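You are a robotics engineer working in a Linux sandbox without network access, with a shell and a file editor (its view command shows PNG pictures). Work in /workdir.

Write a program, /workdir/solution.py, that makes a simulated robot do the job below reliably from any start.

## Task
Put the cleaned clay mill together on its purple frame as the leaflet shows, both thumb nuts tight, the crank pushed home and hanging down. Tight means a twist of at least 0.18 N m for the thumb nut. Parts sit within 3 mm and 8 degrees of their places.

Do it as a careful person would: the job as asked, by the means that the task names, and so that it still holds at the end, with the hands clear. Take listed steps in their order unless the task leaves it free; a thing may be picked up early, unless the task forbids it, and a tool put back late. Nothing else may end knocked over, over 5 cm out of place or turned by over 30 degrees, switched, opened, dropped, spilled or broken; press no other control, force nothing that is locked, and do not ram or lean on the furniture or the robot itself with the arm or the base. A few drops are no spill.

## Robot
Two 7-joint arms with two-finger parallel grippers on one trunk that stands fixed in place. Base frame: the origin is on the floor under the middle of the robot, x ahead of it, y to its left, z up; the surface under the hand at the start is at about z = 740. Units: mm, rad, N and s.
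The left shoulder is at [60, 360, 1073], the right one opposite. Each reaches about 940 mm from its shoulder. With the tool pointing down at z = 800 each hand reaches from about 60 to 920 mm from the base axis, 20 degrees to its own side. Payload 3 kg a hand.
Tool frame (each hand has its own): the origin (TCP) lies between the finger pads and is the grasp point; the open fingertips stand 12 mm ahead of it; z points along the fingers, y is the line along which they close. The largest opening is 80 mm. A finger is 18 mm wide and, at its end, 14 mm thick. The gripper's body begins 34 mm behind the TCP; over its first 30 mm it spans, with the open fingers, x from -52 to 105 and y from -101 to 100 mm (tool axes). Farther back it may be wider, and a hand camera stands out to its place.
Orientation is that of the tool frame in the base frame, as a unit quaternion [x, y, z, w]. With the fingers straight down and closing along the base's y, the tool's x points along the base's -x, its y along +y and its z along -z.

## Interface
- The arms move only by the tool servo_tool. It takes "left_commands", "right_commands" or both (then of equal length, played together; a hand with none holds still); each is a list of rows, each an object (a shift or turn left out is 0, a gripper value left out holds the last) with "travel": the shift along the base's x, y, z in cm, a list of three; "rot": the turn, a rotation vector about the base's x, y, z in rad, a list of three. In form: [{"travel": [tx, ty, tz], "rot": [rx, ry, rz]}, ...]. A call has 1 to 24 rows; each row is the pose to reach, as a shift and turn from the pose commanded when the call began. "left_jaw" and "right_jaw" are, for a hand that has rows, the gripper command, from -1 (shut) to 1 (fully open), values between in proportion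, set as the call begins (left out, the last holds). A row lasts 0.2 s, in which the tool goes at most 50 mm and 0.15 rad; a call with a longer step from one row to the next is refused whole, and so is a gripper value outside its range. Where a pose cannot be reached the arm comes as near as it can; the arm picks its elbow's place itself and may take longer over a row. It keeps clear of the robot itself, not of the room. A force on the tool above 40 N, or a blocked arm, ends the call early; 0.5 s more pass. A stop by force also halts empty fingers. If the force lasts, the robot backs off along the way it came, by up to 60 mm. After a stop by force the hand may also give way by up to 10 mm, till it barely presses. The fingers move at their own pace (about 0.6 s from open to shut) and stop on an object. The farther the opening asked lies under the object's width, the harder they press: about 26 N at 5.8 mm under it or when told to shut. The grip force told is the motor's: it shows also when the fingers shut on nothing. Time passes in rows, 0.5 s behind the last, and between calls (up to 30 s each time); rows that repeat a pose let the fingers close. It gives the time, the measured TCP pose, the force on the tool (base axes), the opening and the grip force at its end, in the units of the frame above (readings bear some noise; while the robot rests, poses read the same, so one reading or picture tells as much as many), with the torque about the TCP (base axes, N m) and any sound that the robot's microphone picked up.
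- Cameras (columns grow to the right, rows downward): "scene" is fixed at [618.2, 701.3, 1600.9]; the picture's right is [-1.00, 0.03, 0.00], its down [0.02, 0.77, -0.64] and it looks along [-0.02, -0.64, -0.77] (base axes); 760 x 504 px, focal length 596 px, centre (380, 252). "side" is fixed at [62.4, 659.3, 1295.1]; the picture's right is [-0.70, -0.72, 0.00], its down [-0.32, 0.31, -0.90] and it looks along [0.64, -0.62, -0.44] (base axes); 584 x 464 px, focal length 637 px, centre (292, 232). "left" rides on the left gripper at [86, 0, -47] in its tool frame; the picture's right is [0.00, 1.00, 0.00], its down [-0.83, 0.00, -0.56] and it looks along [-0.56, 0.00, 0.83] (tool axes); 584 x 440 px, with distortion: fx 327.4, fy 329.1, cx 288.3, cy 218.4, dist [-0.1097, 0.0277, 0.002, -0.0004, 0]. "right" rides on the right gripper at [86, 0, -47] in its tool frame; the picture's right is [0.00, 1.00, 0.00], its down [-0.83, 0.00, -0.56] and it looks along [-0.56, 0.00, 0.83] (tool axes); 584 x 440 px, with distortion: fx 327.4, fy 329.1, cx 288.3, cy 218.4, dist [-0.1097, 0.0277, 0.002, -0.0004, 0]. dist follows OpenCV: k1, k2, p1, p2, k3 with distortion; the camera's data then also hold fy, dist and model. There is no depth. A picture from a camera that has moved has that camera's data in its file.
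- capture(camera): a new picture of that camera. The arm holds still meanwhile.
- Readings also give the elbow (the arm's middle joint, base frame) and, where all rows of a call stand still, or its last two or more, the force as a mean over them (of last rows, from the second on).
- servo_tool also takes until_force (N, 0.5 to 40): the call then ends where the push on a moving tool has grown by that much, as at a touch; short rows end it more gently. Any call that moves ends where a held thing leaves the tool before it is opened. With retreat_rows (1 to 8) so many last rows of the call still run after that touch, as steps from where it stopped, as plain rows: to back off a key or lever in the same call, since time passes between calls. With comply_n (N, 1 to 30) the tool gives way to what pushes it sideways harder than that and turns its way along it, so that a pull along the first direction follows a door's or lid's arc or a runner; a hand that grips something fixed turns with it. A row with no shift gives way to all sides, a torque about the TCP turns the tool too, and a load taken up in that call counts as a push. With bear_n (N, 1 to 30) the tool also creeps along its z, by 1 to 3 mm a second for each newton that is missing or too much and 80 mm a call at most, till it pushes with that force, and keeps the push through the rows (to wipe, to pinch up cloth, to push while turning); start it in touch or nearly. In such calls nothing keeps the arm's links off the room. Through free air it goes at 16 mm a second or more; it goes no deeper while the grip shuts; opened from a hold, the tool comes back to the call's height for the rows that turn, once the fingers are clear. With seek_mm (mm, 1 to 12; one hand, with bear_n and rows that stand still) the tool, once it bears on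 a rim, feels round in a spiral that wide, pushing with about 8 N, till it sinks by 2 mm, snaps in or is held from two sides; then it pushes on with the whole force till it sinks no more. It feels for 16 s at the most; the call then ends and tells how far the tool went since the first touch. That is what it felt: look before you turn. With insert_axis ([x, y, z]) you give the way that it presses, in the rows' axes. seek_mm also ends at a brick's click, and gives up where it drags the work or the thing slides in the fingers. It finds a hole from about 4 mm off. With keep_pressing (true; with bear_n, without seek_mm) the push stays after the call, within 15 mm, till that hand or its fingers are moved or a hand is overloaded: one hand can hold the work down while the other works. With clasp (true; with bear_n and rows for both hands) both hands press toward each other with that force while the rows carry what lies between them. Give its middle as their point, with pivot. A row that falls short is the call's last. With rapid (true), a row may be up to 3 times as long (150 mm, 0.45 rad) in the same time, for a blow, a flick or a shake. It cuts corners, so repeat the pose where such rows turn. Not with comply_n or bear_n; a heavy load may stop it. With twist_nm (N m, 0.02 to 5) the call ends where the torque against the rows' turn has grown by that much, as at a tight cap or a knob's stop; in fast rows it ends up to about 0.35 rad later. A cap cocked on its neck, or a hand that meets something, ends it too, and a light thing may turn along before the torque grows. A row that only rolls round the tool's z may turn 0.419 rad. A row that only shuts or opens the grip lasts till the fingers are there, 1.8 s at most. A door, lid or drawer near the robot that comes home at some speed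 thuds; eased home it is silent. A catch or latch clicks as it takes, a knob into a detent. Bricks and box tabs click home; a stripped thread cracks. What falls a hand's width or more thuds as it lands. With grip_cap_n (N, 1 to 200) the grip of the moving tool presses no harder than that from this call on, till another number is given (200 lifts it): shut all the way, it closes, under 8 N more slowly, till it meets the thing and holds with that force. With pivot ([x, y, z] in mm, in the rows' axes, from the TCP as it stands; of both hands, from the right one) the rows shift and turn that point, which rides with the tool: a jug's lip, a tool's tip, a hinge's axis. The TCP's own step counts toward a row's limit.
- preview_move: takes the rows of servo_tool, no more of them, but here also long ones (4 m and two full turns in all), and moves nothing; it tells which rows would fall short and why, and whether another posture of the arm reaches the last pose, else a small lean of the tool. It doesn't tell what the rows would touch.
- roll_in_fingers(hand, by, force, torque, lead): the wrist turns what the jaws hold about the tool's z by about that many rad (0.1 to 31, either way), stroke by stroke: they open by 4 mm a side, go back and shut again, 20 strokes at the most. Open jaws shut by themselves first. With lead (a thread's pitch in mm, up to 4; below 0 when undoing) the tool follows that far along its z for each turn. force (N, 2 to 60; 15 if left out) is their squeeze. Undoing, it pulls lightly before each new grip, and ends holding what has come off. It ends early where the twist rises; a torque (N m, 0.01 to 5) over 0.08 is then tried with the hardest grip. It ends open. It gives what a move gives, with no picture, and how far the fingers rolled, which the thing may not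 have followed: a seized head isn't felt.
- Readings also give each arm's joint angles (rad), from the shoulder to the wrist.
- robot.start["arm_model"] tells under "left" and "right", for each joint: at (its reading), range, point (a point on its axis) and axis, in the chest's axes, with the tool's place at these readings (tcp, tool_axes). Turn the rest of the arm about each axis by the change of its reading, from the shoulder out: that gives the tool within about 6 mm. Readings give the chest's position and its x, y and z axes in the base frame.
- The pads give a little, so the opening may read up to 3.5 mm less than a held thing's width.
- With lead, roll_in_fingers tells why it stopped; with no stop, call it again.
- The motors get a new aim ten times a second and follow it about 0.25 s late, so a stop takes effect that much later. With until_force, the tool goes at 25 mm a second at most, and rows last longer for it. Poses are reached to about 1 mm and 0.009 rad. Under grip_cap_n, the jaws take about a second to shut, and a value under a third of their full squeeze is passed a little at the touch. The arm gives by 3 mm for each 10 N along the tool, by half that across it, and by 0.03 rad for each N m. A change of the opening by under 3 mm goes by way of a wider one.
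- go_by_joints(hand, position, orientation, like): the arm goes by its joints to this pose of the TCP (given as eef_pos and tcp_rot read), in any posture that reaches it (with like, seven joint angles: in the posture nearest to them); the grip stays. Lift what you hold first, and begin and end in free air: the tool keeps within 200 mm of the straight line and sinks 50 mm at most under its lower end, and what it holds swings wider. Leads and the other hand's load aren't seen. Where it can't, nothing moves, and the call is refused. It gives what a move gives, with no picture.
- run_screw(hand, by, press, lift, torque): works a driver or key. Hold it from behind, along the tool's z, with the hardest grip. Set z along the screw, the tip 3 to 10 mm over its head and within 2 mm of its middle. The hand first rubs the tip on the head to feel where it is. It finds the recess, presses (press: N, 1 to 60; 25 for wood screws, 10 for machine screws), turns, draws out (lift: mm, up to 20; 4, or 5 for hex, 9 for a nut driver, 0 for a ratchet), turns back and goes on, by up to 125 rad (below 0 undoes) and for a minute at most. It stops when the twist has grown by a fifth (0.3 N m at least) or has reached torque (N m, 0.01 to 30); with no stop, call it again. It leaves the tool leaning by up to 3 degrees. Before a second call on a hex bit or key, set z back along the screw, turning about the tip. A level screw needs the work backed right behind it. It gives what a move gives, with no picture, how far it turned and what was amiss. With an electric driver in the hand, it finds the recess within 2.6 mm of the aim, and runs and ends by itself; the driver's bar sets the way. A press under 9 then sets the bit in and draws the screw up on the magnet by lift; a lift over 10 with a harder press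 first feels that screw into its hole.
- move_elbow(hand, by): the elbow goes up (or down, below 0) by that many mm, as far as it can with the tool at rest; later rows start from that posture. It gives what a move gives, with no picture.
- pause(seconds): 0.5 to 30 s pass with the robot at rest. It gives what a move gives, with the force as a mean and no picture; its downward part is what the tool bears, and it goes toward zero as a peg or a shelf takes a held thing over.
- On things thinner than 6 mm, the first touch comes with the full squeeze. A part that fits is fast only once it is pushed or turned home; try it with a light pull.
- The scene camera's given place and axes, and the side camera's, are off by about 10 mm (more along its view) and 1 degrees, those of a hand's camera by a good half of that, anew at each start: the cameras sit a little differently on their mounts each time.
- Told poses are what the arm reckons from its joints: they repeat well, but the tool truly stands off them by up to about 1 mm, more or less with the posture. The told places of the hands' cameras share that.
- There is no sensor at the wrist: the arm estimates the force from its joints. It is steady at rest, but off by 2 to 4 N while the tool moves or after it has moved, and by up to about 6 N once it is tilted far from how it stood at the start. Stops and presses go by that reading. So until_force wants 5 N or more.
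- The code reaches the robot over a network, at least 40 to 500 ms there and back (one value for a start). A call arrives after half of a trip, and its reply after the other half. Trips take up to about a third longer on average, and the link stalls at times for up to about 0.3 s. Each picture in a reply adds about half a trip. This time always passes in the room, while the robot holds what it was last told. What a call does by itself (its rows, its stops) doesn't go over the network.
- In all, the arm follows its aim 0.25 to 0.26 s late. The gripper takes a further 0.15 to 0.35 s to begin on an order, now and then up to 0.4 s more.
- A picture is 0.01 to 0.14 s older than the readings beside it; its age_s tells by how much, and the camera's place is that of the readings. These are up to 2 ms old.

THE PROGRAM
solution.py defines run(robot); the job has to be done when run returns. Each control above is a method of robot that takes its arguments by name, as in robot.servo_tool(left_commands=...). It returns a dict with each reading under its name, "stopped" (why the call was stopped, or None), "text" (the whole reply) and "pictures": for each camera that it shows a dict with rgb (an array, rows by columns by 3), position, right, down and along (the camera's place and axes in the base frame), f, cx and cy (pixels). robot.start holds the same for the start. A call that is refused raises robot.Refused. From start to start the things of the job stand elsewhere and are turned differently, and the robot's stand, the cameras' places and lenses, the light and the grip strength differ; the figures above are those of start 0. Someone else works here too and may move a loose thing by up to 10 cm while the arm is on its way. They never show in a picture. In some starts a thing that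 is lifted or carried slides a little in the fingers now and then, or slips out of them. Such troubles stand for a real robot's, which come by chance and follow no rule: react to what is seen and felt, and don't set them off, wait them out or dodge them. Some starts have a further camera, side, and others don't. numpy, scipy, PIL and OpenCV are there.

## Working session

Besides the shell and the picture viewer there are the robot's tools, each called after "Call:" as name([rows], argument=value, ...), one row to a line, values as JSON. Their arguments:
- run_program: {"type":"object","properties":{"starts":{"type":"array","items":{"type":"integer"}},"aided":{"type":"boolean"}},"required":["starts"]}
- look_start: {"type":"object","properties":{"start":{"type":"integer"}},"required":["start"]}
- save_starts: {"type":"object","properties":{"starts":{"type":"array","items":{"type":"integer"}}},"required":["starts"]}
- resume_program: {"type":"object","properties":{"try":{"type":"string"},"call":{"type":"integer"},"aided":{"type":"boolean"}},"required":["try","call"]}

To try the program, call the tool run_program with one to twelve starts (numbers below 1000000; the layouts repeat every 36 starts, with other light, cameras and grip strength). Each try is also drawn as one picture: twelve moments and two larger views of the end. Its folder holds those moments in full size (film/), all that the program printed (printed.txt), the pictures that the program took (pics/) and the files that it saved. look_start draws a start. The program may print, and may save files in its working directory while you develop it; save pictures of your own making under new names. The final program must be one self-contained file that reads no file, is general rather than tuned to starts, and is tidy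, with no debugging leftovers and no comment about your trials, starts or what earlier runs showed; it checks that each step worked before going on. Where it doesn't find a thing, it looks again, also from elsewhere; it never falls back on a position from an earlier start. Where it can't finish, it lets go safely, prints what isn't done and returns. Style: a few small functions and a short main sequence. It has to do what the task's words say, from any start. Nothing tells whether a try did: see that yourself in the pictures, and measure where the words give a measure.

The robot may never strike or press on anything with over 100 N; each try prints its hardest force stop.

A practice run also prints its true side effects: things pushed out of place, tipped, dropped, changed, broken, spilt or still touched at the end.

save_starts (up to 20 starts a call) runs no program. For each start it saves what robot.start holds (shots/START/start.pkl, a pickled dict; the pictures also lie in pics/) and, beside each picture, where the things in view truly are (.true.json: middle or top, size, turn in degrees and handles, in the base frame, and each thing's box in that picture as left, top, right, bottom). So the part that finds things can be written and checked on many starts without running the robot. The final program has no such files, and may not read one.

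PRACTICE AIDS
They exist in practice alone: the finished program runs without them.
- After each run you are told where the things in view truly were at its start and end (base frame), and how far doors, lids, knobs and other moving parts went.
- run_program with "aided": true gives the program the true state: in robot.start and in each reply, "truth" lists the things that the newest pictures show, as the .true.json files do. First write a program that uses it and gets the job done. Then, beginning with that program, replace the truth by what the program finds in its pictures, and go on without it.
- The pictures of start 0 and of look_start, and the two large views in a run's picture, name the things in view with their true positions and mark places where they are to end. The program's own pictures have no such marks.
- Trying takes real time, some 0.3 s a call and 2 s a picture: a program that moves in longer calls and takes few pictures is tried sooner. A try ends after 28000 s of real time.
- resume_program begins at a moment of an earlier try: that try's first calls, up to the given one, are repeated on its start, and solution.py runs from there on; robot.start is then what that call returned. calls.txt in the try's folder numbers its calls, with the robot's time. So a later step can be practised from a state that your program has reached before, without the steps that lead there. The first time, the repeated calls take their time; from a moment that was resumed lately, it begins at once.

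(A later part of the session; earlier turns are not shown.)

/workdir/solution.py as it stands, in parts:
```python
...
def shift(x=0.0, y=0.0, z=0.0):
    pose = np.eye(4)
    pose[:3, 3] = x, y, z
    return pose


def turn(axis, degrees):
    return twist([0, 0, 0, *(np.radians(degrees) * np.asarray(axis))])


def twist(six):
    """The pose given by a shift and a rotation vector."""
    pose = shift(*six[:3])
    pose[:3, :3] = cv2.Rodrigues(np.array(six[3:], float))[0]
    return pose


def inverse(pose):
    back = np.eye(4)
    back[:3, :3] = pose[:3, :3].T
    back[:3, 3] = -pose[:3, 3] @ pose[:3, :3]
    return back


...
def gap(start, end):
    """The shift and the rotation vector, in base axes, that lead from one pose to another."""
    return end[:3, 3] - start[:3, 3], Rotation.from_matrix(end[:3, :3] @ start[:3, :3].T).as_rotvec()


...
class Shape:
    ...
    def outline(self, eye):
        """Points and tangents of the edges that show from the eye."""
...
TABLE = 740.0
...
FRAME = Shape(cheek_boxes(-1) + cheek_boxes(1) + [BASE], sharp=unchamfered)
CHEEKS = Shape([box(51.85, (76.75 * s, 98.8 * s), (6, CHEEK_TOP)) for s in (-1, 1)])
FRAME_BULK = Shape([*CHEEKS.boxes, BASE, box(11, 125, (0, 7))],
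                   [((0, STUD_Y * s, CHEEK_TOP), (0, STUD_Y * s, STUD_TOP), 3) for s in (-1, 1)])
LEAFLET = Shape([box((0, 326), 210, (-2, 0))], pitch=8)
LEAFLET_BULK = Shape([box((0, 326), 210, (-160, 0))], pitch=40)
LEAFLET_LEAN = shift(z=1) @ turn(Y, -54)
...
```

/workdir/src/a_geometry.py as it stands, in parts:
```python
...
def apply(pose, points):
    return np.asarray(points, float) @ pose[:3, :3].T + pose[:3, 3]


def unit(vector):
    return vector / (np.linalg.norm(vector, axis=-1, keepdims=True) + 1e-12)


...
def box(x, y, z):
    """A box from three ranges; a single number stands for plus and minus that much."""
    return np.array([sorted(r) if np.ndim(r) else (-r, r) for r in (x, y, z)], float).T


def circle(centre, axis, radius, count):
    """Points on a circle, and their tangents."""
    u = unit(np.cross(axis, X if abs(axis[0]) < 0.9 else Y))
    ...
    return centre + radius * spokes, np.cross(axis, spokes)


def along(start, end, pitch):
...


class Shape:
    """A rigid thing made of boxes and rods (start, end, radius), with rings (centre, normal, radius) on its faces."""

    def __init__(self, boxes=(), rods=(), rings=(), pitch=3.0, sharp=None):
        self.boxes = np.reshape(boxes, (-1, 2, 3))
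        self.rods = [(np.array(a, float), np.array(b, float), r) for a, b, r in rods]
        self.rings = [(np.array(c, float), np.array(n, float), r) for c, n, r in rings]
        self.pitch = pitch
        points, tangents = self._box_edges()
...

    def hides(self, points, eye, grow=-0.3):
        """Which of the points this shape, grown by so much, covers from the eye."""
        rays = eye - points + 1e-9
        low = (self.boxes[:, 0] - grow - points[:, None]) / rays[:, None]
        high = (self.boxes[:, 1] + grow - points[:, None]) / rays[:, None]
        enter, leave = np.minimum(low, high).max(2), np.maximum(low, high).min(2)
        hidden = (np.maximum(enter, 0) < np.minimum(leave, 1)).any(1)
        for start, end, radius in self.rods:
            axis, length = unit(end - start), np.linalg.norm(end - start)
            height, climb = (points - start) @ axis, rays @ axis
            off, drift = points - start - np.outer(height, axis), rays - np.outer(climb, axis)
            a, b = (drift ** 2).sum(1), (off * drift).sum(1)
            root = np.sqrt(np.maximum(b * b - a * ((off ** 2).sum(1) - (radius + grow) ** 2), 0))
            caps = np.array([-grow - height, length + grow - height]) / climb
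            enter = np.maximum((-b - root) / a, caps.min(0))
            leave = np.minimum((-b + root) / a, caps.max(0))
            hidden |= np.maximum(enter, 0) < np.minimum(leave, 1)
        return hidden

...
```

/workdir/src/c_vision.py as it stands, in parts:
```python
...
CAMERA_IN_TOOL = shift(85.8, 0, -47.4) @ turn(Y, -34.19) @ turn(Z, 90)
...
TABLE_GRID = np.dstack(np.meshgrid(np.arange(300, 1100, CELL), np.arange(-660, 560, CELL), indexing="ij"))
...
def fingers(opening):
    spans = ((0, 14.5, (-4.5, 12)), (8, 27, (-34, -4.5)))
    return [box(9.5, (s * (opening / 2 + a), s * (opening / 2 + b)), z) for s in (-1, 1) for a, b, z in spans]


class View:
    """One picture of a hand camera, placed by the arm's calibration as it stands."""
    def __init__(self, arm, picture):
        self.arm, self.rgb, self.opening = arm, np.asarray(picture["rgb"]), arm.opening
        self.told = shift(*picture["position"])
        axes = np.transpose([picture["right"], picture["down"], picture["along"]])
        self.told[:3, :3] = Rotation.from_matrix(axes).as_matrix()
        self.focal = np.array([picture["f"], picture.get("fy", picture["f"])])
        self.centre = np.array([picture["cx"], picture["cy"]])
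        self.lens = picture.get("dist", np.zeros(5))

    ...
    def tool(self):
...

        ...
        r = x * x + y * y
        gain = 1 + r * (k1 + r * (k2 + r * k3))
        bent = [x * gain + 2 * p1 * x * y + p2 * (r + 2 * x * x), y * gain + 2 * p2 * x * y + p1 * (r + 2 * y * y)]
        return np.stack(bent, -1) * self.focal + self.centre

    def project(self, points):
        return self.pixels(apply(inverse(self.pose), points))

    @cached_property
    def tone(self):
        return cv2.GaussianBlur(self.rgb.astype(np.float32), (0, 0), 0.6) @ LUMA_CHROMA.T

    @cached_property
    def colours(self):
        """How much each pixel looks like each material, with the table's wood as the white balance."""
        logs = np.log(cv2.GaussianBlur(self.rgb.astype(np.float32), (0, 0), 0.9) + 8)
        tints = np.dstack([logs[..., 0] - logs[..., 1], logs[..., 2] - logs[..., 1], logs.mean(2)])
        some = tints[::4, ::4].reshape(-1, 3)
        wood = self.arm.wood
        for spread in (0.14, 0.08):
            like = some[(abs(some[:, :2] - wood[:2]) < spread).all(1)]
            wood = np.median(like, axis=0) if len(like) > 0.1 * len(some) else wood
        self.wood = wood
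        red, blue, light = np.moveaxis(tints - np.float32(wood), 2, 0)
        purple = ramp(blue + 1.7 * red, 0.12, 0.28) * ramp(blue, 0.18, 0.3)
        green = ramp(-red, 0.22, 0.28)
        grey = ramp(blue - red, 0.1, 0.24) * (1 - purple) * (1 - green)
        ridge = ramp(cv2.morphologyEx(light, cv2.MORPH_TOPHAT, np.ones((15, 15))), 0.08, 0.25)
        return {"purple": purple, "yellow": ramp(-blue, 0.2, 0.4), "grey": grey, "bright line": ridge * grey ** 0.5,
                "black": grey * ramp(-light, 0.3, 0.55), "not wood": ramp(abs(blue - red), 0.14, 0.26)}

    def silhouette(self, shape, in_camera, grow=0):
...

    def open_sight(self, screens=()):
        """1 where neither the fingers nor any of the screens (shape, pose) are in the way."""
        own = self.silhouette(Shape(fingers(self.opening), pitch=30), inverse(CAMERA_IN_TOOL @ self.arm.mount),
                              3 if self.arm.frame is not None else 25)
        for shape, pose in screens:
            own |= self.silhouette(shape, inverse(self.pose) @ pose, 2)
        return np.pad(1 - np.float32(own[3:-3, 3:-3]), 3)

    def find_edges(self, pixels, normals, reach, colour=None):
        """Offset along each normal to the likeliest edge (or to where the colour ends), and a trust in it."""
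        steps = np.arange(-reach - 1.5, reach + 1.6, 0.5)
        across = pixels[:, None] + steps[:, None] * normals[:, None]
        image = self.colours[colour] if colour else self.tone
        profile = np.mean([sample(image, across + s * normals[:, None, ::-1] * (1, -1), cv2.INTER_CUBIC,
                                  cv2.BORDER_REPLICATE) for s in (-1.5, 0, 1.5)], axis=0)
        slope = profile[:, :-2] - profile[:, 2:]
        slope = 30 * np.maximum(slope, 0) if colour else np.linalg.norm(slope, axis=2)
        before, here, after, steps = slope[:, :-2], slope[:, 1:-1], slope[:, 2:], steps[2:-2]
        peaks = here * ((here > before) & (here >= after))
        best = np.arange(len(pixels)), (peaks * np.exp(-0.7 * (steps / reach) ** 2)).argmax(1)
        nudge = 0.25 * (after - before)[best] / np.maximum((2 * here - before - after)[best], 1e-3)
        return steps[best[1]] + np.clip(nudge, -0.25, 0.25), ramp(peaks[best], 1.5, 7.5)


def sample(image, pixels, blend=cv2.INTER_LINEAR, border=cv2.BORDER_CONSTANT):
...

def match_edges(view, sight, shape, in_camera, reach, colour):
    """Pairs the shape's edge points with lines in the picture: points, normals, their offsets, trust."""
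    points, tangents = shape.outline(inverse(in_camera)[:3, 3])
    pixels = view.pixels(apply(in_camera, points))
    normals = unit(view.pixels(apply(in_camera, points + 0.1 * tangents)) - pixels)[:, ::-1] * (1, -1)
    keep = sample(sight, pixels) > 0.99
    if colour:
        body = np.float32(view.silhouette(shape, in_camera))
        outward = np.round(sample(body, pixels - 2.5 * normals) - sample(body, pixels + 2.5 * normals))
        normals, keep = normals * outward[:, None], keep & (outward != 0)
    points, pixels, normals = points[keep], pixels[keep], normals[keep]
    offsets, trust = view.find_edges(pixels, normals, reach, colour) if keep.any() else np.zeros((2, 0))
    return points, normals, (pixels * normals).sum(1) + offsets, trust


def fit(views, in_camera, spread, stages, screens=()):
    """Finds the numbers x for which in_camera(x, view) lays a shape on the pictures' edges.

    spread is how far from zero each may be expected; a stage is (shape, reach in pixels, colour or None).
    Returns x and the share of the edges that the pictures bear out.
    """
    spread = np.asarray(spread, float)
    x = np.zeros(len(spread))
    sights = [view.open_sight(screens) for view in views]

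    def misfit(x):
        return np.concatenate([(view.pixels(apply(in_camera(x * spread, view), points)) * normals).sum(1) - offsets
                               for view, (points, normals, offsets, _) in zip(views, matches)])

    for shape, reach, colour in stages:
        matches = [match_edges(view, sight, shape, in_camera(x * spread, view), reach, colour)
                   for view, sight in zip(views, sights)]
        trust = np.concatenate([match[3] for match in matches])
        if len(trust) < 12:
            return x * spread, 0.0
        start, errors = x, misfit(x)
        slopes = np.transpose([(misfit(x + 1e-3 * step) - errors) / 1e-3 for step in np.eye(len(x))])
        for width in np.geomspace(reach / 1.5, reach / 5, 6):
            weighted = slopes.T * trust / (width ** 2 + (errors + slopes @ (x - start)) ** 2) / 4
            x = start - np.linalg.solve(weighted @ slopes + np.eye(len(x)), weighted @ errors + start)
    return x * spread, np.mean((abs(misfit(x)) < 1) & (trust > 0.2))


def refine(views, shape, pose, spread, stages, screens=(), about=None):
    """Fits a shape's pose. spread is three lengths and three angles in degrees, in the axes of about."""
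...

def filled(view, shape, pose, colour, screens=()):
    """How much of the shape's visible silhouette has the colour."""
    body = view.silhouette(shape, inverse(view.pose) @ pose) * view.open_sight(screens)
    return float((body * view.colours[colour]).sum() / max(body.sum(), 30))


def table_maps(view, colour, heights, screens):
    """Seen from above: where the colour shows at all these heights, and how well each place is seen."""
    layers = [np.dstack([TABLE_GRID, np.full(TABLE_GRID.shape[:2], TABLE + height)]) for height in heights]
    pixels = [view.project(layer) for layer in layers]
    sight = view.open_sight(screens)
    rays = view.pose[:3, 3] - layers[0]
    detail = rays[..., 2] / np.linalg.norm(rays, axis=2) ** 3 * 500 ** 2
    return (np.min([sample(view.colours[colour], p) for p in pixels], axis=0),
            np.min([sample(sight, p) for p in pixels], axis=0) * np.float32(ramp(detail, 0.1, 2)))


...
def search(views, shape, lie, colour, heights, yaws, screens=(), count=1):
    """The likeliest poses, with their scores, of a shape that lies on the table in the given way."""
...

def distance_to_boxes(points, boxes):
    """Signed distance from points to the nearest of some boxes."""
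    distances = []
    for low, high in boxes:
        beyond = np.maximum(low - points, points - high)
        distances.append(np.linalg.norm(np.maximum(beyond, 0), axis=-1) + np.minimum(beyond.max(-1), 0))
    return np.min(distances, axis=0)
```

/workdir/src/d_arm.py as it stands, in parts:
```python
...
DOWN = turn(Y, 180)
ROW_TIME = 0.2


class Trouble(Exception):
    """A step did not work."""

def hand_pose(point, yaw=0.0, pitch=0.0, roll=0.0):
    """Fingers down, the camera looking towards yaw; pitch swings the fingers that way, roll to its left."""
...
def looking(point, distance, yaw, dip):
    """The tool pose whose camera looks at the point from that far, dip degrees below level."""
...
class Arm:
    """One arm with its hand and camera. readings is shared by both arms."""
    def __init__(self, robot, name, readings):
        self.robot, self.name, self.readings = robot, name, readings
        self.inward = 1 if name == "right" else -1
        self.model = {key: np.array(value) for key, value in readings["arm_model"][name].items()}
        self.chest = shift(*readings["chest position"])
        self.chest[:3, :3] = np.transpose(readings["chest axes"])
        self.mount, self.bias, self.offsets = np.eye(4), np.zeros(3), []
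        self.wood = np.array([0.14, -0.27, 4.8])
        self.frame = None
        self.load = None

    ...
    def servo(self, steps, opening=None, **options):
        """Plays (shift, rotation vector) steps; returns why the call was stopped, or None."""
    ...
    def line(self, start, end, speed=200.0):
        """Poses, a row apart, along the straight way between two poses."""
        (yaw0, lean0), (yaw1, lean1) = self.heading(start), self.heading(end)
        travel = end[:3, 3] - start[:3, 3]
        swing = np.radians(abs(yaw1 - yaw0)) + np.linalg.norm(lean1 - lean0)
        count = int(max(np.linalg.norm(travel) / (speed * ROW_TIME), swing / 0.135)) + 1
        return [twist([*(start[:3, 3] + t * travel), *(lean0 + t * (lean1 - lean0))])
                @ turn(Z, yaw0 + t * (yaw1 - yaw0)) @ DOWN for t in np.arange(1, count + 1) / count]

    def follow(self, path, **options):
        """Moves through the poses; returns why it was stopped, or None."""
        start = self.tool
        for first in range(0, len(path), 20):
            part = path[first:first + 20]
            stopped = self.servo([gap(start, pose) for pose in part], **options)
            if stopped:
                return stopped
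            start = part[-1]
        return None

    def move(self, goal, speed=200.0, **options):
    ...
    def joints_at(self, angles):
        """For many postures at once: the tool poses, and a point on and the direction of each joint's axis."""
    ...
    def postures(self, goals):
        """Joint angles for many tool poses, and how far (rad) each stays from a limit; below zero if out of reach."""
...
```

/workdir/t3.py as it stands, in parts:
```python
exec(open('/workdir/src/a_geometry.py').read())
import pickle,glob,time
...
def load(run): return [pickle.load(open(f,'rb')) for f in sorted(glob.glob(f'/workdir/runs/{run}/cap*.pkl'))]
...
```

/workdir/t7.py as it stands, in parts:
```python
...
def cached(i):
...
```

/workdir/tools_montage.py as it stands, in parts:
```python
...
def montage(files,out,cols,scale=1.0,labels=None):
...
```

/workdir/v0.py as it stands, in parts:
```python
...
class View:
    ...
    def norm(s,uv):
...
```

View /workdir/tmp/a.png

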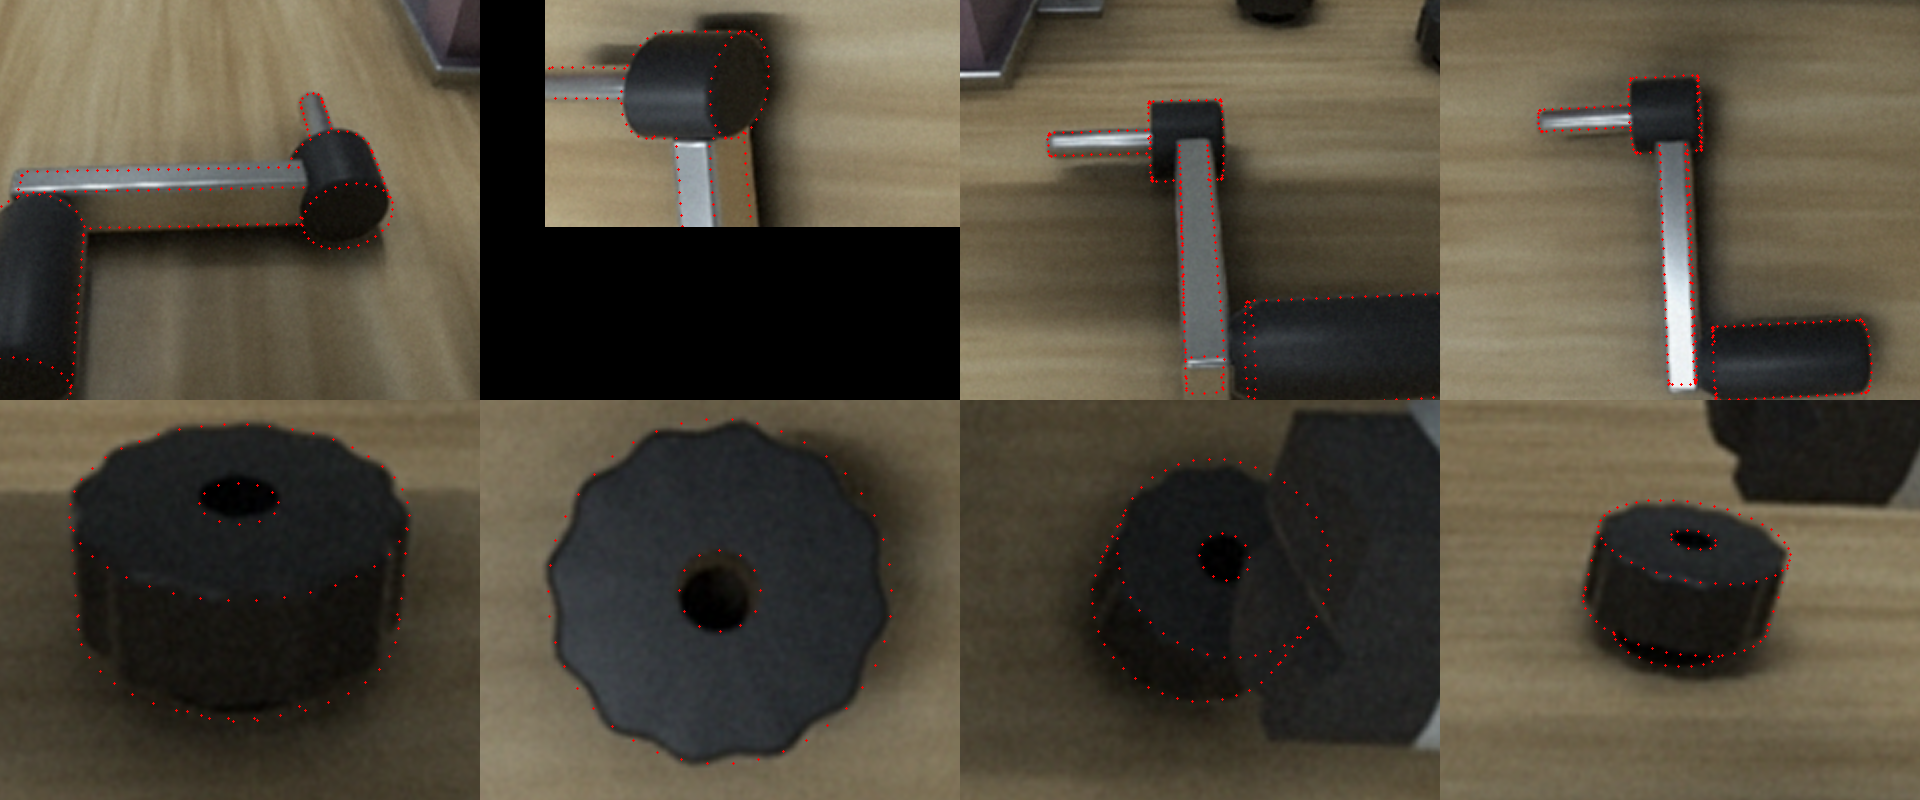

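```bash
cd /workdir && python - <<'E'
s=open('src/b_things.py').read()
i=s.index('TRAY = ')
s=s[:i]+'''REST = Shape([box(106, 70, (0, 8)), box(106, (45, 66), (0, 20)), box(106, (-66, -45), (0, 20))], pitch=40)

TRAY = Shape([box(28.2, 71.8, (-8.4, -7))] + [box((26.6 * s, 28.2 * s), 71.8, 8.4) for s in (-1, 1)]
             + [box(28.2, (70.2 * s, 71.8 * s), 8.4) for s in (-1, 1)],
             sharp=lambda p, t: ((abs(p[:, 0]) > 28) & (abs(p[:, 1]) < 69)) | ((abs(p[:, 1]) > 71) & (abs(p[:, 0]) < 26)))
ROLLER = Shape(rods=[((0, -75, 0), (0, 75, 0), 12.35), ((0, -90, 0), (0, 90, 0), 6.3)], pitch=2)
SCRAPER = Shape([box(1.95, 83.8, 22.5)], pitch=2)
COVER = Shape([box(51.8, 10.85, 4.85)], pitch=2,
              rings=[((x, 0, 5 * s), s * Z, r) for s in (-1, 1) for x, r in ((-30, 2.8), (0, 3.7), (30, 2.8))])
NUT = Shape(rods=[((0, 0, -3), (0, 0, 7.8), 13.4), ((0, 0, -7.8), (0, 0, -2), 8)],
            rings=[((0, 0, 8 * s), s * Z, 3.2) for s in (-1, 1)], pitch=2)
CRANK = Shape([box(5.8, (-12.8, -6.2), (-64.5, 0))], pitch=2,
              rods=[((0, 0, 0), (0, 23, 0), 2.6), ((0, -15.7, 0), (0, 0, 0), 8.9), ((0, -52, -60), (0, -17, -60), 8.5)])
'''
open('src/b_things.py','w').write(s)
s=open('src/a_geometry.py').read()
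s=s.replace('''    def hides(self''','''    @cached_property
    def skin(self):
        """Points all over the surface."""
        points = []
        for low, high in self.boxes:
            pitch = max(6, (high - low).max() / 25)
            grid = np.array(list(itertools.product(*(np.linspace(a, b, int((b - a) / pitch) + 2)
                                                     for a, b in zip(low, high)))))
            points.append(grid[((grid == low) | (grid == high)).any(1)])
        for start, end, radius in self.rods:
            points += [circle(centre, unit(end - start), radius, int(4 + 2 * radius))[0]
                       for centre in (start, *along(start, end, 8), end)]
        return np.vstack(points)

    def hides(self''')
s=s.replace('''class Shape:''','''def distance_to_boxes(points, boxes):
    """Signed distance from points to the nearest of some boxes."""
    points, nearest = np.moveaxis(points, -1, 0).copy(), np.inf
    for low, high in boxes:
        x, y, z = (np.maximum(a - p, p - b) for p, a, b in zip(points, low, high))
        outside = np.sqrt(sum(np.maximum(beyond, 0) ** 2 for beyond in (x, y, z)))
        nearest = np.minimum(nearest, outside + np.minimum(np.maximum(np.maximum(x, y), z), 0))
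    return nearest


def distance_to_line(points, start, end):
    way = end - start
    return np.linalg.norm(points - start - np.outer(np.clip((points - start) @ way / (way @ way), 0, 1), way), axis=1)


class Shape:''')
open('src/a_geometry.py','w').write(s)
s=open('src/c_vision.py').read()
s=s[:s.index('\n\ndef distance_to_boxes')]
open('src/c_vision.py','w').write(s)
E
cat > tmp/x.py <<'E'
exec(open('/workdir/t7.py').read().split("\nif __name__")[0])
ims=[]
for i in range(0,8):
  d=pickle.load(open(f'/workdir/shots/{i}/start.pkl','rb'))
  p=d['pictures']['scene']; im=p['rgb'].copy()
  for n in('left','right'):
    a=Arm(None,n,d); T,P,A=a.joints_at(np.array([d[n+'_joint angles']])); T,P,A=T[0],P[0],A[0]
    if i==0: print(P.round(),A.round(2),a.model['at'],a.model['range'].T)
    def pr(x):
        c=np.array([p['right'],p['down'],p['along']])@(x-p['position']); return (int(c[0]/c[2]*p['f']+p['cx']),int(c[1]/c[2]*p['f']+p['cy'])),p['f']/c[2]
    w=P[5]; f=unit(P[3]-w); f=A[4]*np.sign(A[4]@f)
    for x,r,col in ((apply(T,(0,0,-150)),46,(255,0,0)),(apply(T,(0,0,-250)),46,(255,0,0)),(w,55,(0,255,0)),(w+65*A[5],55,(0,0,255)),(w+100*f+85*A[5],42,(0,0,255)),(w+220*f,60,(255,255,0)),(P[3],70,(255,255,0))):
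        u,s=pr(x)
        if s>0: cv2.circle(im,u,int(r*s),col,1)
  ims.append(im)
montage(ims[:6],'tmp/a.png',3,.8)
E
python - < tmp/x.py
```

```text
[[  60.  360. 1073.]
 [  60.  360. 1073.]
 [   9.  374. 1385.]
 [  85.  345. 1398.]
 [ 423.  222. 1241.]
 [ 423.  222. 1241.]
 [ 506.  192. 1134.]] [[ 0.    0.   -1.  ]
 [ 0.26  0.97  0.  ]
 [ 0.16 -0.04 -0.99]
 [ 0.35  0.94  0.02]
 [-0.76  0.27  0.58]
 [ 0.34  0.94 -0.  ]
 [-0.    0.    1.  ]] [ 0.26 -0.17  0.1   2.36  0.02  0.94  0.34] [[-2.86 -1.73 -2.86  0.1  -2.86 -0.58 -3.65]
 [ 2.86  1.73  2.86  3.04  2.86  3.12  2.08]]
[[  60. -360. 1073.]
 [  60. -360. 1073.]
 [  49. -361. 1389.]
 [ 131. -348. 1392.]
 [ 511. -287. 1313.]
 [ 511. -287. 1313.]
 [ 598. -273. 1206.]] [[ 0.    0.    1.  ]
 [-0.1   1.    0.  ]
 [-0.03 -0.    1.  ]
 [-0.16  0.99 -0.  ]
 [ 0.9   0.15 -0.4 ]
 [-0.16  0.99 -0.  ]
 [ 0.   -0.   -1.  ]] [ 0.1  -0.03  0.06  2.02  0.    1.16  0.16] [[-2.86 -1.73 -2.86  0.1  -2.86 -0.58 -3.65]
 [ 2.86  1.73  2.86  3.04  2.86  3.12  2.08]]
```

View /workdir/tmp/a.png

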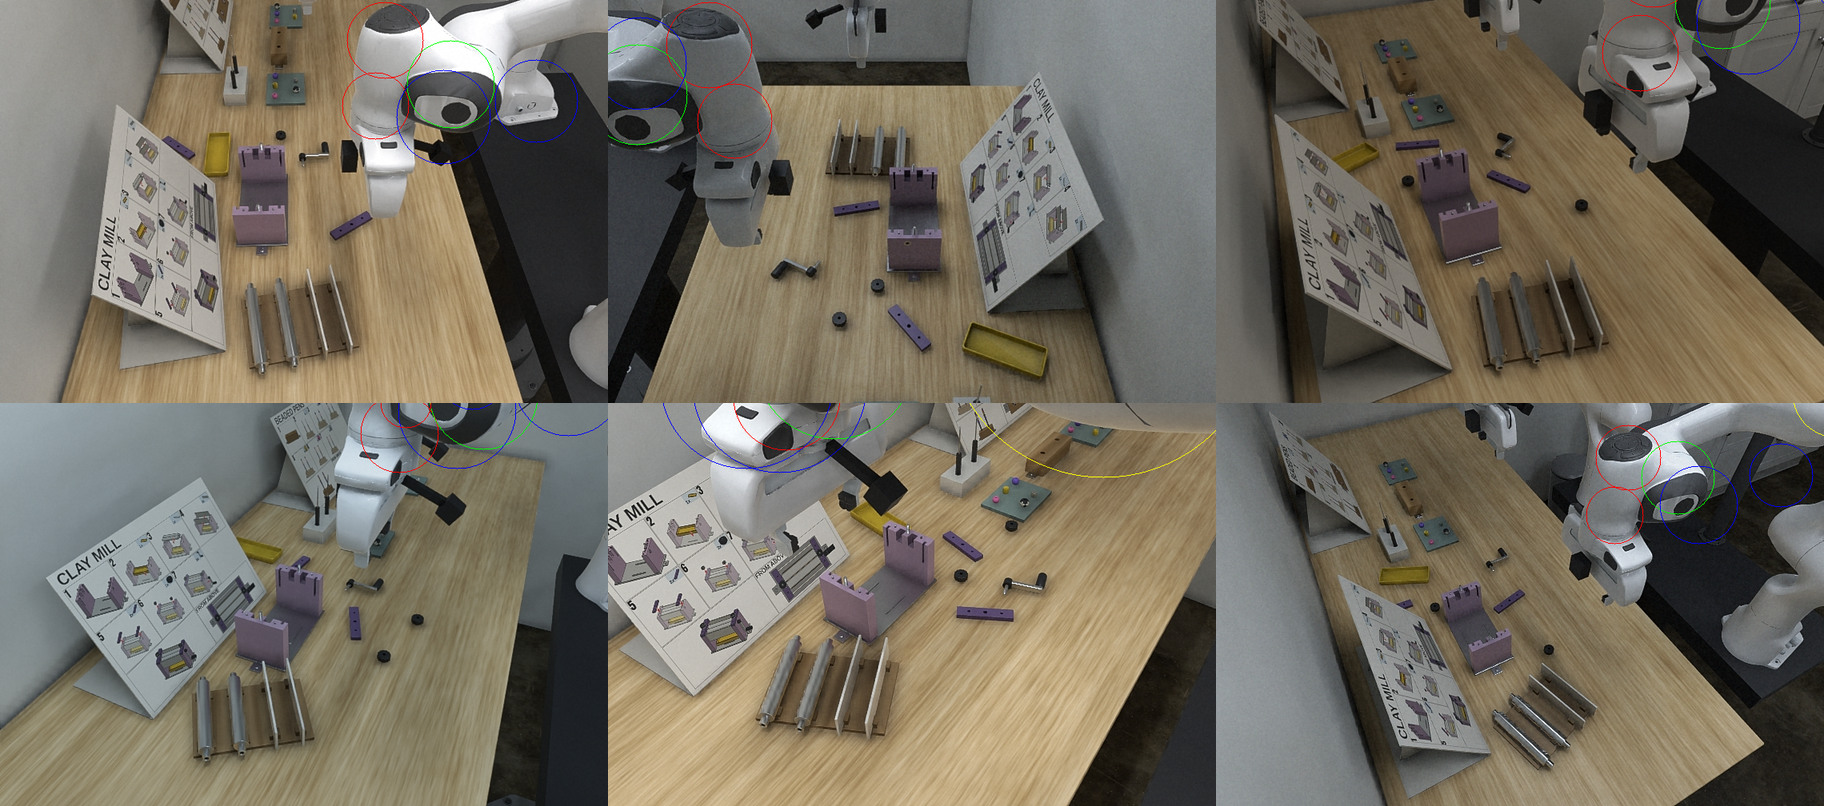

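```bash
cd /workdir && python - <<'E'
s=open('src/c_vision.py').read()
a=s.index('def match_edges'); b=s.index('def fit(')
s=s[:a]+'''def covered(points, eye, screens, grow=-0.3):
    """Which of the points one of the screens (shape, pose) hides from the eye."""
    hidden = np.zeros(len(points), bool)
    for shape, pose in screens:
        hidden |= shape.hides(apply(inverse(pose), points), apply(inverse(pose), eye), grow)
    return hidden


def match_edges(view, shape, in_camera, reach, colour, screens):
    """Pairs the shape's edge points with lines in the picture: points, normals, their offsets, trust."""
    points, tangents = shape.outline(inverse(in_camera)[:3, 3])
    pixels = view.pixels(apply(in_camera, points))
    normals = unit(view.pixels(apply(in_camera, points + 0.1 * tangents)) - pixels)[:, ::-1] * (1, -1)
    keep = view.sees(apply(view.pose @ in_camera, points), screens)
    if colour:
        body = np.float32(view.silhouette(shape, in_camera))
        outward = np.round(sample(body, pixels - 2.5 * normals) - sample(body, pixels + 2.5 * normals))
        normals, keep = normals * outward[:, None], keep & (outward != 0)
    points, pixels, normals = points[keep], pixels[keep], normals[keep]
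    offsets, trust = view.find_edges(pixels, normals, reach, colour) if keep.any() else np.zeros((2, 0))
    return points, normals, (pixels * normals).sum(1) + offsets, trust


'''+s[b:]
s=s.replace('''    sights = [view.open_sight(screens) for view in views]
''','')
s=s.replace('''        matches = [match_edges(view, sight, shape, in_camera(x * spread, view), reach, colour)
                   for view, sight in zip(views, sights)]''','''        matches = [match_edges(view, shape, in_camera(x * spread, view), reach, colour, screens) for view in views]''')
a=s.index('def filled'); b=s.index('def table_maps')
s=s[:a]+'''def filled(views, shape, pose, colour, screens=()):
    """How much of the shape, as far as the views see it, has the colour."""
    points = apply(pose, shape.skin)
    shown = np.concatenate([sample(cv2.dilate(view.colours[colour], np.ones((5, 5))),
                                   view.project(points[view.sees(points, screens)])) for view in views])
    return shown.sum() / max(len(shown), 20)


'''+s[b:]
a=s.index('    def open_sight'); b=s.index('    def find_edges')
s=s[:a]+'''    def open_sight(self, screens=()):
        """1 where neither the fingers nor any of the screens (shape, pose) show."""
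        own = self.silhouette(self.fingers, inverse(CAMERA_IN_TOOL @ self.arm.mount),
                              3 if self.arm.frame is not None else 25)
        for shape, pose in screens:
            own |= self.silhouette(shape, inverse(self.pose) @ pose, 2)
        return np.pad(1 - np.float32(own[3:-3, 3:-3]), 3)

    def sees(self, points, screens):
        return (sample(self.open_sight(), self.project(points)) > 0.99) & ~covered(points, self.pose[:3, 3], screens)

'''+s[b:]
s=s.replace('''self.arm, self.rgb, self.opening = arm, np.asarray(picture["rgb"]), arm.opening''','''self.arm, self.rgb, self.fingers = arm, np.asarray(picture["rgb"]), Shape(fingers(arm.opening), pitch=30)''')
s=s.replace('''spans = ((0, 14.5, (-4.5, 12)), (8, 27, (-34, -4.5)))''','''spans = ((0, 14.5, (-4.5, 12)), (3, 22, (-14, -4.5)), (8, 27, (-34, -14)))''')
s=s.replace("box(9.5, (s * (opening","box(9, (s * (opening")
s+='''

def clutter(views, screens):
    """Points on whatever else stands on the table: where no view sees through to the wood."""
    sights = [view.open_sight(screens) for view in views]
    wood = [(1 - cv2.dilate(view.colours["not wood"], np.ones((3, 3)))) * sight for view, sight in zip(views, sights)]
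    standing = np.ones(TABLE_GRID.shape[:2], bool)
    points = []
    for height in range(0, 170, 12):
        layer = np.dstack([TABLE_GRID, np.full(standing.shape, TABLE + height)])
        pixels = [view.project(layer) for view in views]
        standing &= np.max([sample(image, p) for image, p in zip(wood, pixels)], axis=0) < 0.5
        if height == 0:
            standing &= sum(sample(sight, p) for sight, p in zip(sights, pixels)) > 0.99
            for shape, pose in screens:
                standing &= distance_to_boxes(apply(inverse(pose), layer), shape.bounds) > 12
            standing = cv2.morphologyEx(np.uint8(standing), cv2.MORPH_OPEN, np.ones((7, 7))) > 0
        points.append(layer[::3, ::3][standing[::3, ::3]] + 8 * Z)
    return np.vstack(points)
'''
open('src/c_vision.py','w').write(s)

s=open('src/d_arm.py').read()
s=s.replace('''ROW_TIME = 0.2
''','''ROW_TIME = 0.2
PAD = 3.6
HAND = Shape([box(20, 101, (-110, -34)), box((-52, 33), 40, (-110, -80)), box((-52, -20), 17, (-80, -44))], pitch=50)
CAMERA = Shape([box(12, (-5, 18), (-28, -3)), box(8, (18, 75), (-22, -2))], pitch=50)
''')
s=s.replace('''        start = self.tool
        for first in range(0, len(path), 20):
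            part = path[first:first + 20]
            stopped = self.servo([gap(start, pose) for pose in part], **options)
            if stopped:
                return stopped
            start = part[-1]
        return None
''','''        for first in range(0, len(path), 22):
            rows = [gap(self.tool, pose) for pose in path[first:first + 22]]
            stopped = self.servo(rows + rows[-1:], **options)
            if stopped:
                return stopped
            if np.linalg.norm(gap(self.tool, path[first + len(rows) - 1])[0]) > 8:
                return "out of reach"
        return None
''')
s=s.replace("swing / 0.135","swing / 0.13")
s+='''
    def room(self, poses, opening, cloud, loads=()):
        """For each tool pose: the arm's distance from a cloud of points, and from its joints' limits.

        The first is below zero as well where the hand would touch the table, the second where it can't reach.
        """
        angles, spare = self.postures(poses)
        _, joints, axes = self.joints_at(angles)
        pieces = [(Shape(fingers(opening), pitch=30), np.eye(4), 0), (HAND, np.eye(4), 2), (CAMERA, CAMERA_IN_TOOL, 2)]
        pieces += [(shape, pose, 0) for shape, pose in loads]
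        corners = np.vstack([apply(pose, np.vstack(shape.solids)) for shape, pose, _ in pieces])
        room = np.full(len(poses), -1.0)
        for i in np.flatnonzero(spare >= 0):
            if apply(poses[i], corners)[:, 2].min() < TABLE:
                continue
            points = apply(inverse(poses[i]), cloud)
            near = points[(abs(points + 50 * Z) < (150, 130, 120)).all(1)]
            elbow, wrist = joints[i, 3], joints[i, 5]
            forearm = [wrist + 28 * axes[i, 5], wrist - 75 * axes[i, 5], (wrist + elbow) / 2 - 20 * axes[i, 5], elbow]
            links = [(*apply(poses[i], [-150 * Z, -235 * Z]), 54), *zip(forearm, forearm[1:], (63, 63, 80))]
            tall = cloud[cloud[:, 2] > min(min(a[2], b[2]) - radius for a, b, radius in links) - 25]
            room[i] = min([distance_to_boxes(apply(inverse(pose), near), shape.bounds).min(initial=30) - margin
                           for shape, pose, margin in pieces]
                          + [distance_to_line(tall, a, b).min(initial=200) - radius for a, b, radius in links])
        return room, spare
'''
open('src/d_arm.py','w').write(s)
E
cat > src/e_workplace.py <<'E'


# ---------------------------------------------------------------- what is where

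Lie = namedtuple("Lie", "pose cue heights yaws least")
Kind = namedtuple("Kind", "name shape colour count lies")
KINDS = (
    Kind("tray", TRAY, "yellow", 1, [Lie(shift(z=9), "yellow", (9,), range(-90, 90, 5), 0.5)]),
    Kind("cover", COVER, "purple", 2, [Lie(shift(z=5), "purple", (6,), range(-90, 90, 5), 0.5)]),
    Kind("roller", ROLLER, "grey", 2, [Lie(shift(z=22.3), "grey", (26,), range(-90, 90, 3), 0.55)]),
    Kind("crank", CRANK, "grey", 1, [Lie(shift(z=8.8) @ turn(Y, 90), "grey", (10,), range(0, 360, 6), 0.55)]),
    Kind("scraper", SCRAPER, "grey", 2, [Lie(shift(z=30.5), "bright line", (53,), range(-90, 90, 2), 0.45)]),
    Kind("nut", NUT, "black", 2, [Lie(shift(z=8), "black", (10,), [0], 0.5)]))
PARKED = {side: hand_pose((400, -470 * side, 1050), 40 * side) for side in (-1, 1)}
FINE = [(reach, None) for reach in (8, 5, 3, 2)]


class Part:
    def __init__(self, kind):
        self.kind, self.pose = kind, None


class Workplace:
    """The two arms and all that is known of the things round them."""

    def __init__(self, robot):
        readings = dict(robot.start)
        self.arms = [Arm(robot, name, readings) for name in ("left", "right")]
        self.first_views = [View(arm, readings["pictures"][arm.name]) for arm in self.arms]
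        self.parts = [Part(kind) for kind in KINDS for _ in range(kind.count)]
        self.frame = None
        self.fixed = []
        self.clutter = np.zeros((0, 3))

    def named(self, name):
        return [part for part in self.parts if part.kind.name == name]

    def things(self, but=None):
        """(shape, pose) of everything known other than the frame, what is in a hand, and one part."""
        return self.fixed + [(part.kind.shape, part.pose) for part in self.parts
                             if part is not but and part.pose is not None]

    def screens(self, but=None):
        return [(FRAME, self.frame), *self.things(but)]

    def cloud(self, but=None):
        return np.vstack([self.clutter] + [apply(pose, shape.skin)
                                           for shape, pose in [(FRAME_BULK, self.frame), *self.things(but)]])

    def travel(self, arm, goal, opening=None):
        """Takes a hand to a pose by the lowest way that clears everything. The other arm makes way first."""
        other = self.arms[arm is self.arms[0]]
        if goal is not PARKED[arm.inward] and np.linalg.norm(gap(other.tool, PARKED[other.inward])[0]) > 20:
            self.travel(other, PARKED[other.inward])
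        ends, cloud, ways = (arm.tool, goal), self.cloud(), []
        for height in [*np.arange(min(end[2, 3] for end in ends), TABLE + 280, 35), TABLE + 300]:
            corners = [ends[0], *(shift(z=max(height - end[2, 3], 0)) @ end for end in ends), goal]
            path = [pose for a, b in zip(corners, corners[1:]) for pose in arm.line(a, b)]
            room, _ = arm.room([arm.tool, *path], max(arm.opening, opening or 0), cloud, arm.loads)
            ways.append((room.min(), path))
            if room.min() >= min(18, room[0], room[-1]) - 1.5 and np.median(room) >= min(18, max(room[0], room[-1]) - 6):
                ways = ways[-1:]
                break
        stopped = arm.follow(max(ways, key=lambda way: way[0])[1], opening=opening)
        if stopped:
            raise Trouble(f"the {arm.name} arm was stopped on its way ({stopped})")

    def find(self, part, views):
        """Looks for a part in some views, leaving out the parts whose places are known."""
        shape, screens, found = part.kind.shape, self.screens(part), []
        for lie in part.kind.lies:
            for pose, score in search(views, shape, lie.pose, lie.cue, lie.heights, lie.yaws, screens, 3):
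                if score > lie.least:
                    pose, support = refine(views, shape, pose, (5, 5, 0.05, 0.01, 0.01, 4), FINE[1:], screens)
                    found += [(score + support, pose)] * int(support > 0.45)
        part.pose = max(found, key=lambda one: one[0])[1] if found else None
        return bool(found)


def calibrate(arm, views, frame):
    """Finds how the hand camera sits on its mount and where this arm has the frame."""
    arm.bias = np.median(arm.offsets, axis=0)
    told = {view: shift(*arm.bias) @ view.told for view in views}
    stages = [(CHEEKS, reach, "purple") for reach in (30, 15, 6)]
    stages += [(FRAME, reach, None) for reach in (5, 4, 3, 2, 2, 1.5)]
    x, support = fit(views, lambda x, view: inverse(told[view] @ twist(x[:6])) @ frame @ twist(x[6:]),
                     [6, 6, 6, 0.015, 0.015, 0.015, 20, 20, 0.2, 0.0005, 0.0005, 0.1], stages)
    if support < 0.6:
        raise Trouble("the frame does not show clearly")
    arm.mount, arm.frame = twist(x[:6]), frame @ twist(x[6:])
    return x, support


def look_from(arm, poses):
    views = []
    for pose in poses:
        if arm.move(pose):
            raise Trouble(f"the {arm.name} arm was stopped while looking round")
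        views.append(arm.look())
    return views


def overview(arm):
    """Two poses, high above everything, from which an arm sees its half of the table."""
    return [looking((x, -y * arm.inward, TABLE + 350), 0, 0, dip) for x, y, dip in ((400, 220, 80), (560, 240, 68))]


def survey(place):
    """Finds the frame, calibrates the hand cameras on it, and finds the leaflet, the parts and the clutter."""
    views = list(place.first_views)
    for arm in place.arms:
        views += look_from(arm, [*overview(arm), PARKED[arm.inward]])
    (frame, _), = search(views, CHEEKS, np.eye(4), "purple", (15, 55, 95), range(-90, 90, 5))
    wide = list(views)
    for arm in place.arms:
        close = look_from(arm, [looking(apply(frame, 85 * Z), distance, yaw * arm.inward, dip)
                                for yaw, dip, distance in ((10, 55, 225), (90, 50, 245), (160, 80, 230))])
        calibrate(arm, close, frame)
        views += close + look_from(arm, [looking((760, -330 * arm.inward, TABLE + 330), 0, 90 * arm.inward, 88),
                                         PARKED[arm.inward]])
    place.frame = place.arms[1].frame
    (leaflet, _), = search(wide, LEAFLET, LEAFLET_LEAN, "not wood", (0,), range(-20, 21, 4), place.screens())
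    leaflet, _ = refine(wide, LEAFLET, leaflet, (30, 30, 1, 0.01, 0.1, 6), [(20, "not wood"), *FINE], place.screens())
    place.fixed.append((LEAFLET_BULK, leaflet))
    for part in place.parts:
        place.find(part, views)
    drying = [part.pose for part in place.named("roller") + place.named("scraper") if part.pose is not None]
    if drying:
        rest = drying[0].copy()
        rest[:3, 3] = *np.mean(drying, axis=0)[:2, 3], TABLE
        place.fixed.append((REST, rest))
    place.clutter = clutter(views, [(FRAME_BULK, place.frame), *place.things()])
E
sed -i 's/        self.load = None/        self.loads = []/' src/d_arm.py
cat > src/z_survey_test.py <<'E'


def run(robot):
    import pickle
    log = []
    place = Workplace(robot)
    def look(self):
        p = robot.capture(camera=self.name)["pictures"][self.name]
        view = View(self, p)
        self.offsets.append(self.tool[:3, 3] - view.tool[:3, 3] + self.bias)
        log.append((self.name, p, {k: v for k, v in self.readings.items() if k not in ('pictures', 'text')}))
        return view
    Arm.look = look
    try:
        survey(place)
    except Trouble as t:
        print(t)
    pickle.dump(log, open('log.pkl', 'wb'))
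    pickle.dump(dict(arms=[(a.bias, a.mount, a.frame, a.wood, a.offsets) for a in place.arms], parts=[p.pose for p in place.parts],
                     fixed=[p for _, p in place.fixed], clutter=place.clutter, start={k: v for k, v in robot.start.items() if k != 'pictures'}), open('state.pkl', 'wb'))
    print(sum(p.pose is not None for p in place.parts), len(place.clutter))
E
cat src/[a-e]_*.py src/z_survey_test.py > solution.py
cat > tmp/x.py <<'E'
exec(open('/workdir/t7.py').read().split("\nif __name__")[0])
class R: pass
for i in (0,33):
    arms,views=cached(i); r=R(); r.start=pickle.load(open(f'/workdir/shots/{i}/start.pkl','rb'))
    place=Workplace(r); place.arms=list(arms.values()); place.frame=place.arms[1].frame
    wide=views[:6]
    t0=time.time()
    (leaflet, _), = search(wide, LEAFLET, LEAFLET_LEAN, "not wood", (0,), range(-20, 21, 4), place.screens())
    leaflet, s = refine(wide, LEAFLET, leaflet, (30, 30, 1, 0.01, 0.1, 6), [(20, "not wood"), *FINE], place.screens())
    place.fixed.append((LEAFLET_BULK, leaflet)); print(s,time.time()-t0)
    for part in place.parts: print(part.kind.name,place.find(part, views) and part.pose[:3,3],round(time.time()-t0,1))
    c=clutter(views, [(FRAME_BULK, place.frame), *place.things()]); print(len(c),time.time()-t0,len(place.cloud()))
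    for a in place.arms: print(a.postures([looking((760, -330 * a.inward, TABLE + 330), 0, 90 * a.inward, 88),PARKED[a.inward]]))
E
python - < tmp/x.py
```

```text
0.9922178988326849 1.1235311031341553
tray [ 824.28 -175.01  748.94] 3.0
cover [508.37  56.68 744.76] 4.6
cover [ 927.76 -205.63  744.97] 6.2
roller [707.71 296.91 762.24] 9.0
roller [651.66 287.17 762.22] 11.8
crank [ 612.01 -148.58  748.75] 14.1
scraper [594.89 277.41 770.42] 17.3
scraper [550.59 270.03 770.47] 20.3
nut [ 666.71 -236.91  747.94] 21.6
nut [ 697.32 -183.15  747.94] 23.0
27684 29.195252180099487 9965
(array([[ 0.22,  0.66,  0.03,  1.36, -0.58,  1.32, -1.12],
       [-0.04, -0.59, -0.26,  2.68, -0.17,  1.04, -0.87]]), array([0.81, 0.36]))
(array([[ 0.21,  0.66,  0.05,  1.36, -0.6 ,  1.33, -1.11],
       [-0.12, -0.58, -0.18,  2.68, -0.12,  1.04, -0.92]]), array([0.81, 0.35]))
0.5603015075376885 0.8898148536682129
tray [517.02 -16.46 748.9 ] 2.6
cover [ 827.42 -192.09  744.98] 4.3
cover [ 721.43 -168.14  744.96] 5.8
roller [703.86 243.92 762.25] 8.0
roller [651.45 220.68 762.23] 10.2
crank [ 623.07 -220.95  748.78] 12.4
scraper [599.58 197.79 770.38] 15.6
scraper [558.44 179.93 770.37] 18.7
nut [794.31 122.78 748.01] 20.1
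nut [801.66 -52.81 748.  ] 21.3
31398 27.29633665084839 9965
(array([[ 0.24,  0.66,  0.01,  1.37, -0.57,  1.32, -1.12],
       [-0.12, -0.59, -0.19,  2.68, -0.12,  1.04, -0.91]]), array([0.82, 0.35]))
(array([[ 0.22,  0.66,  0.03,  1.36, -0.58,  1.32, -1.12],
       [-0.04, -0.59, -0.26,  2.68, -0.17,  1.04, -0.87]]), array([0.81, 0.36]))
```

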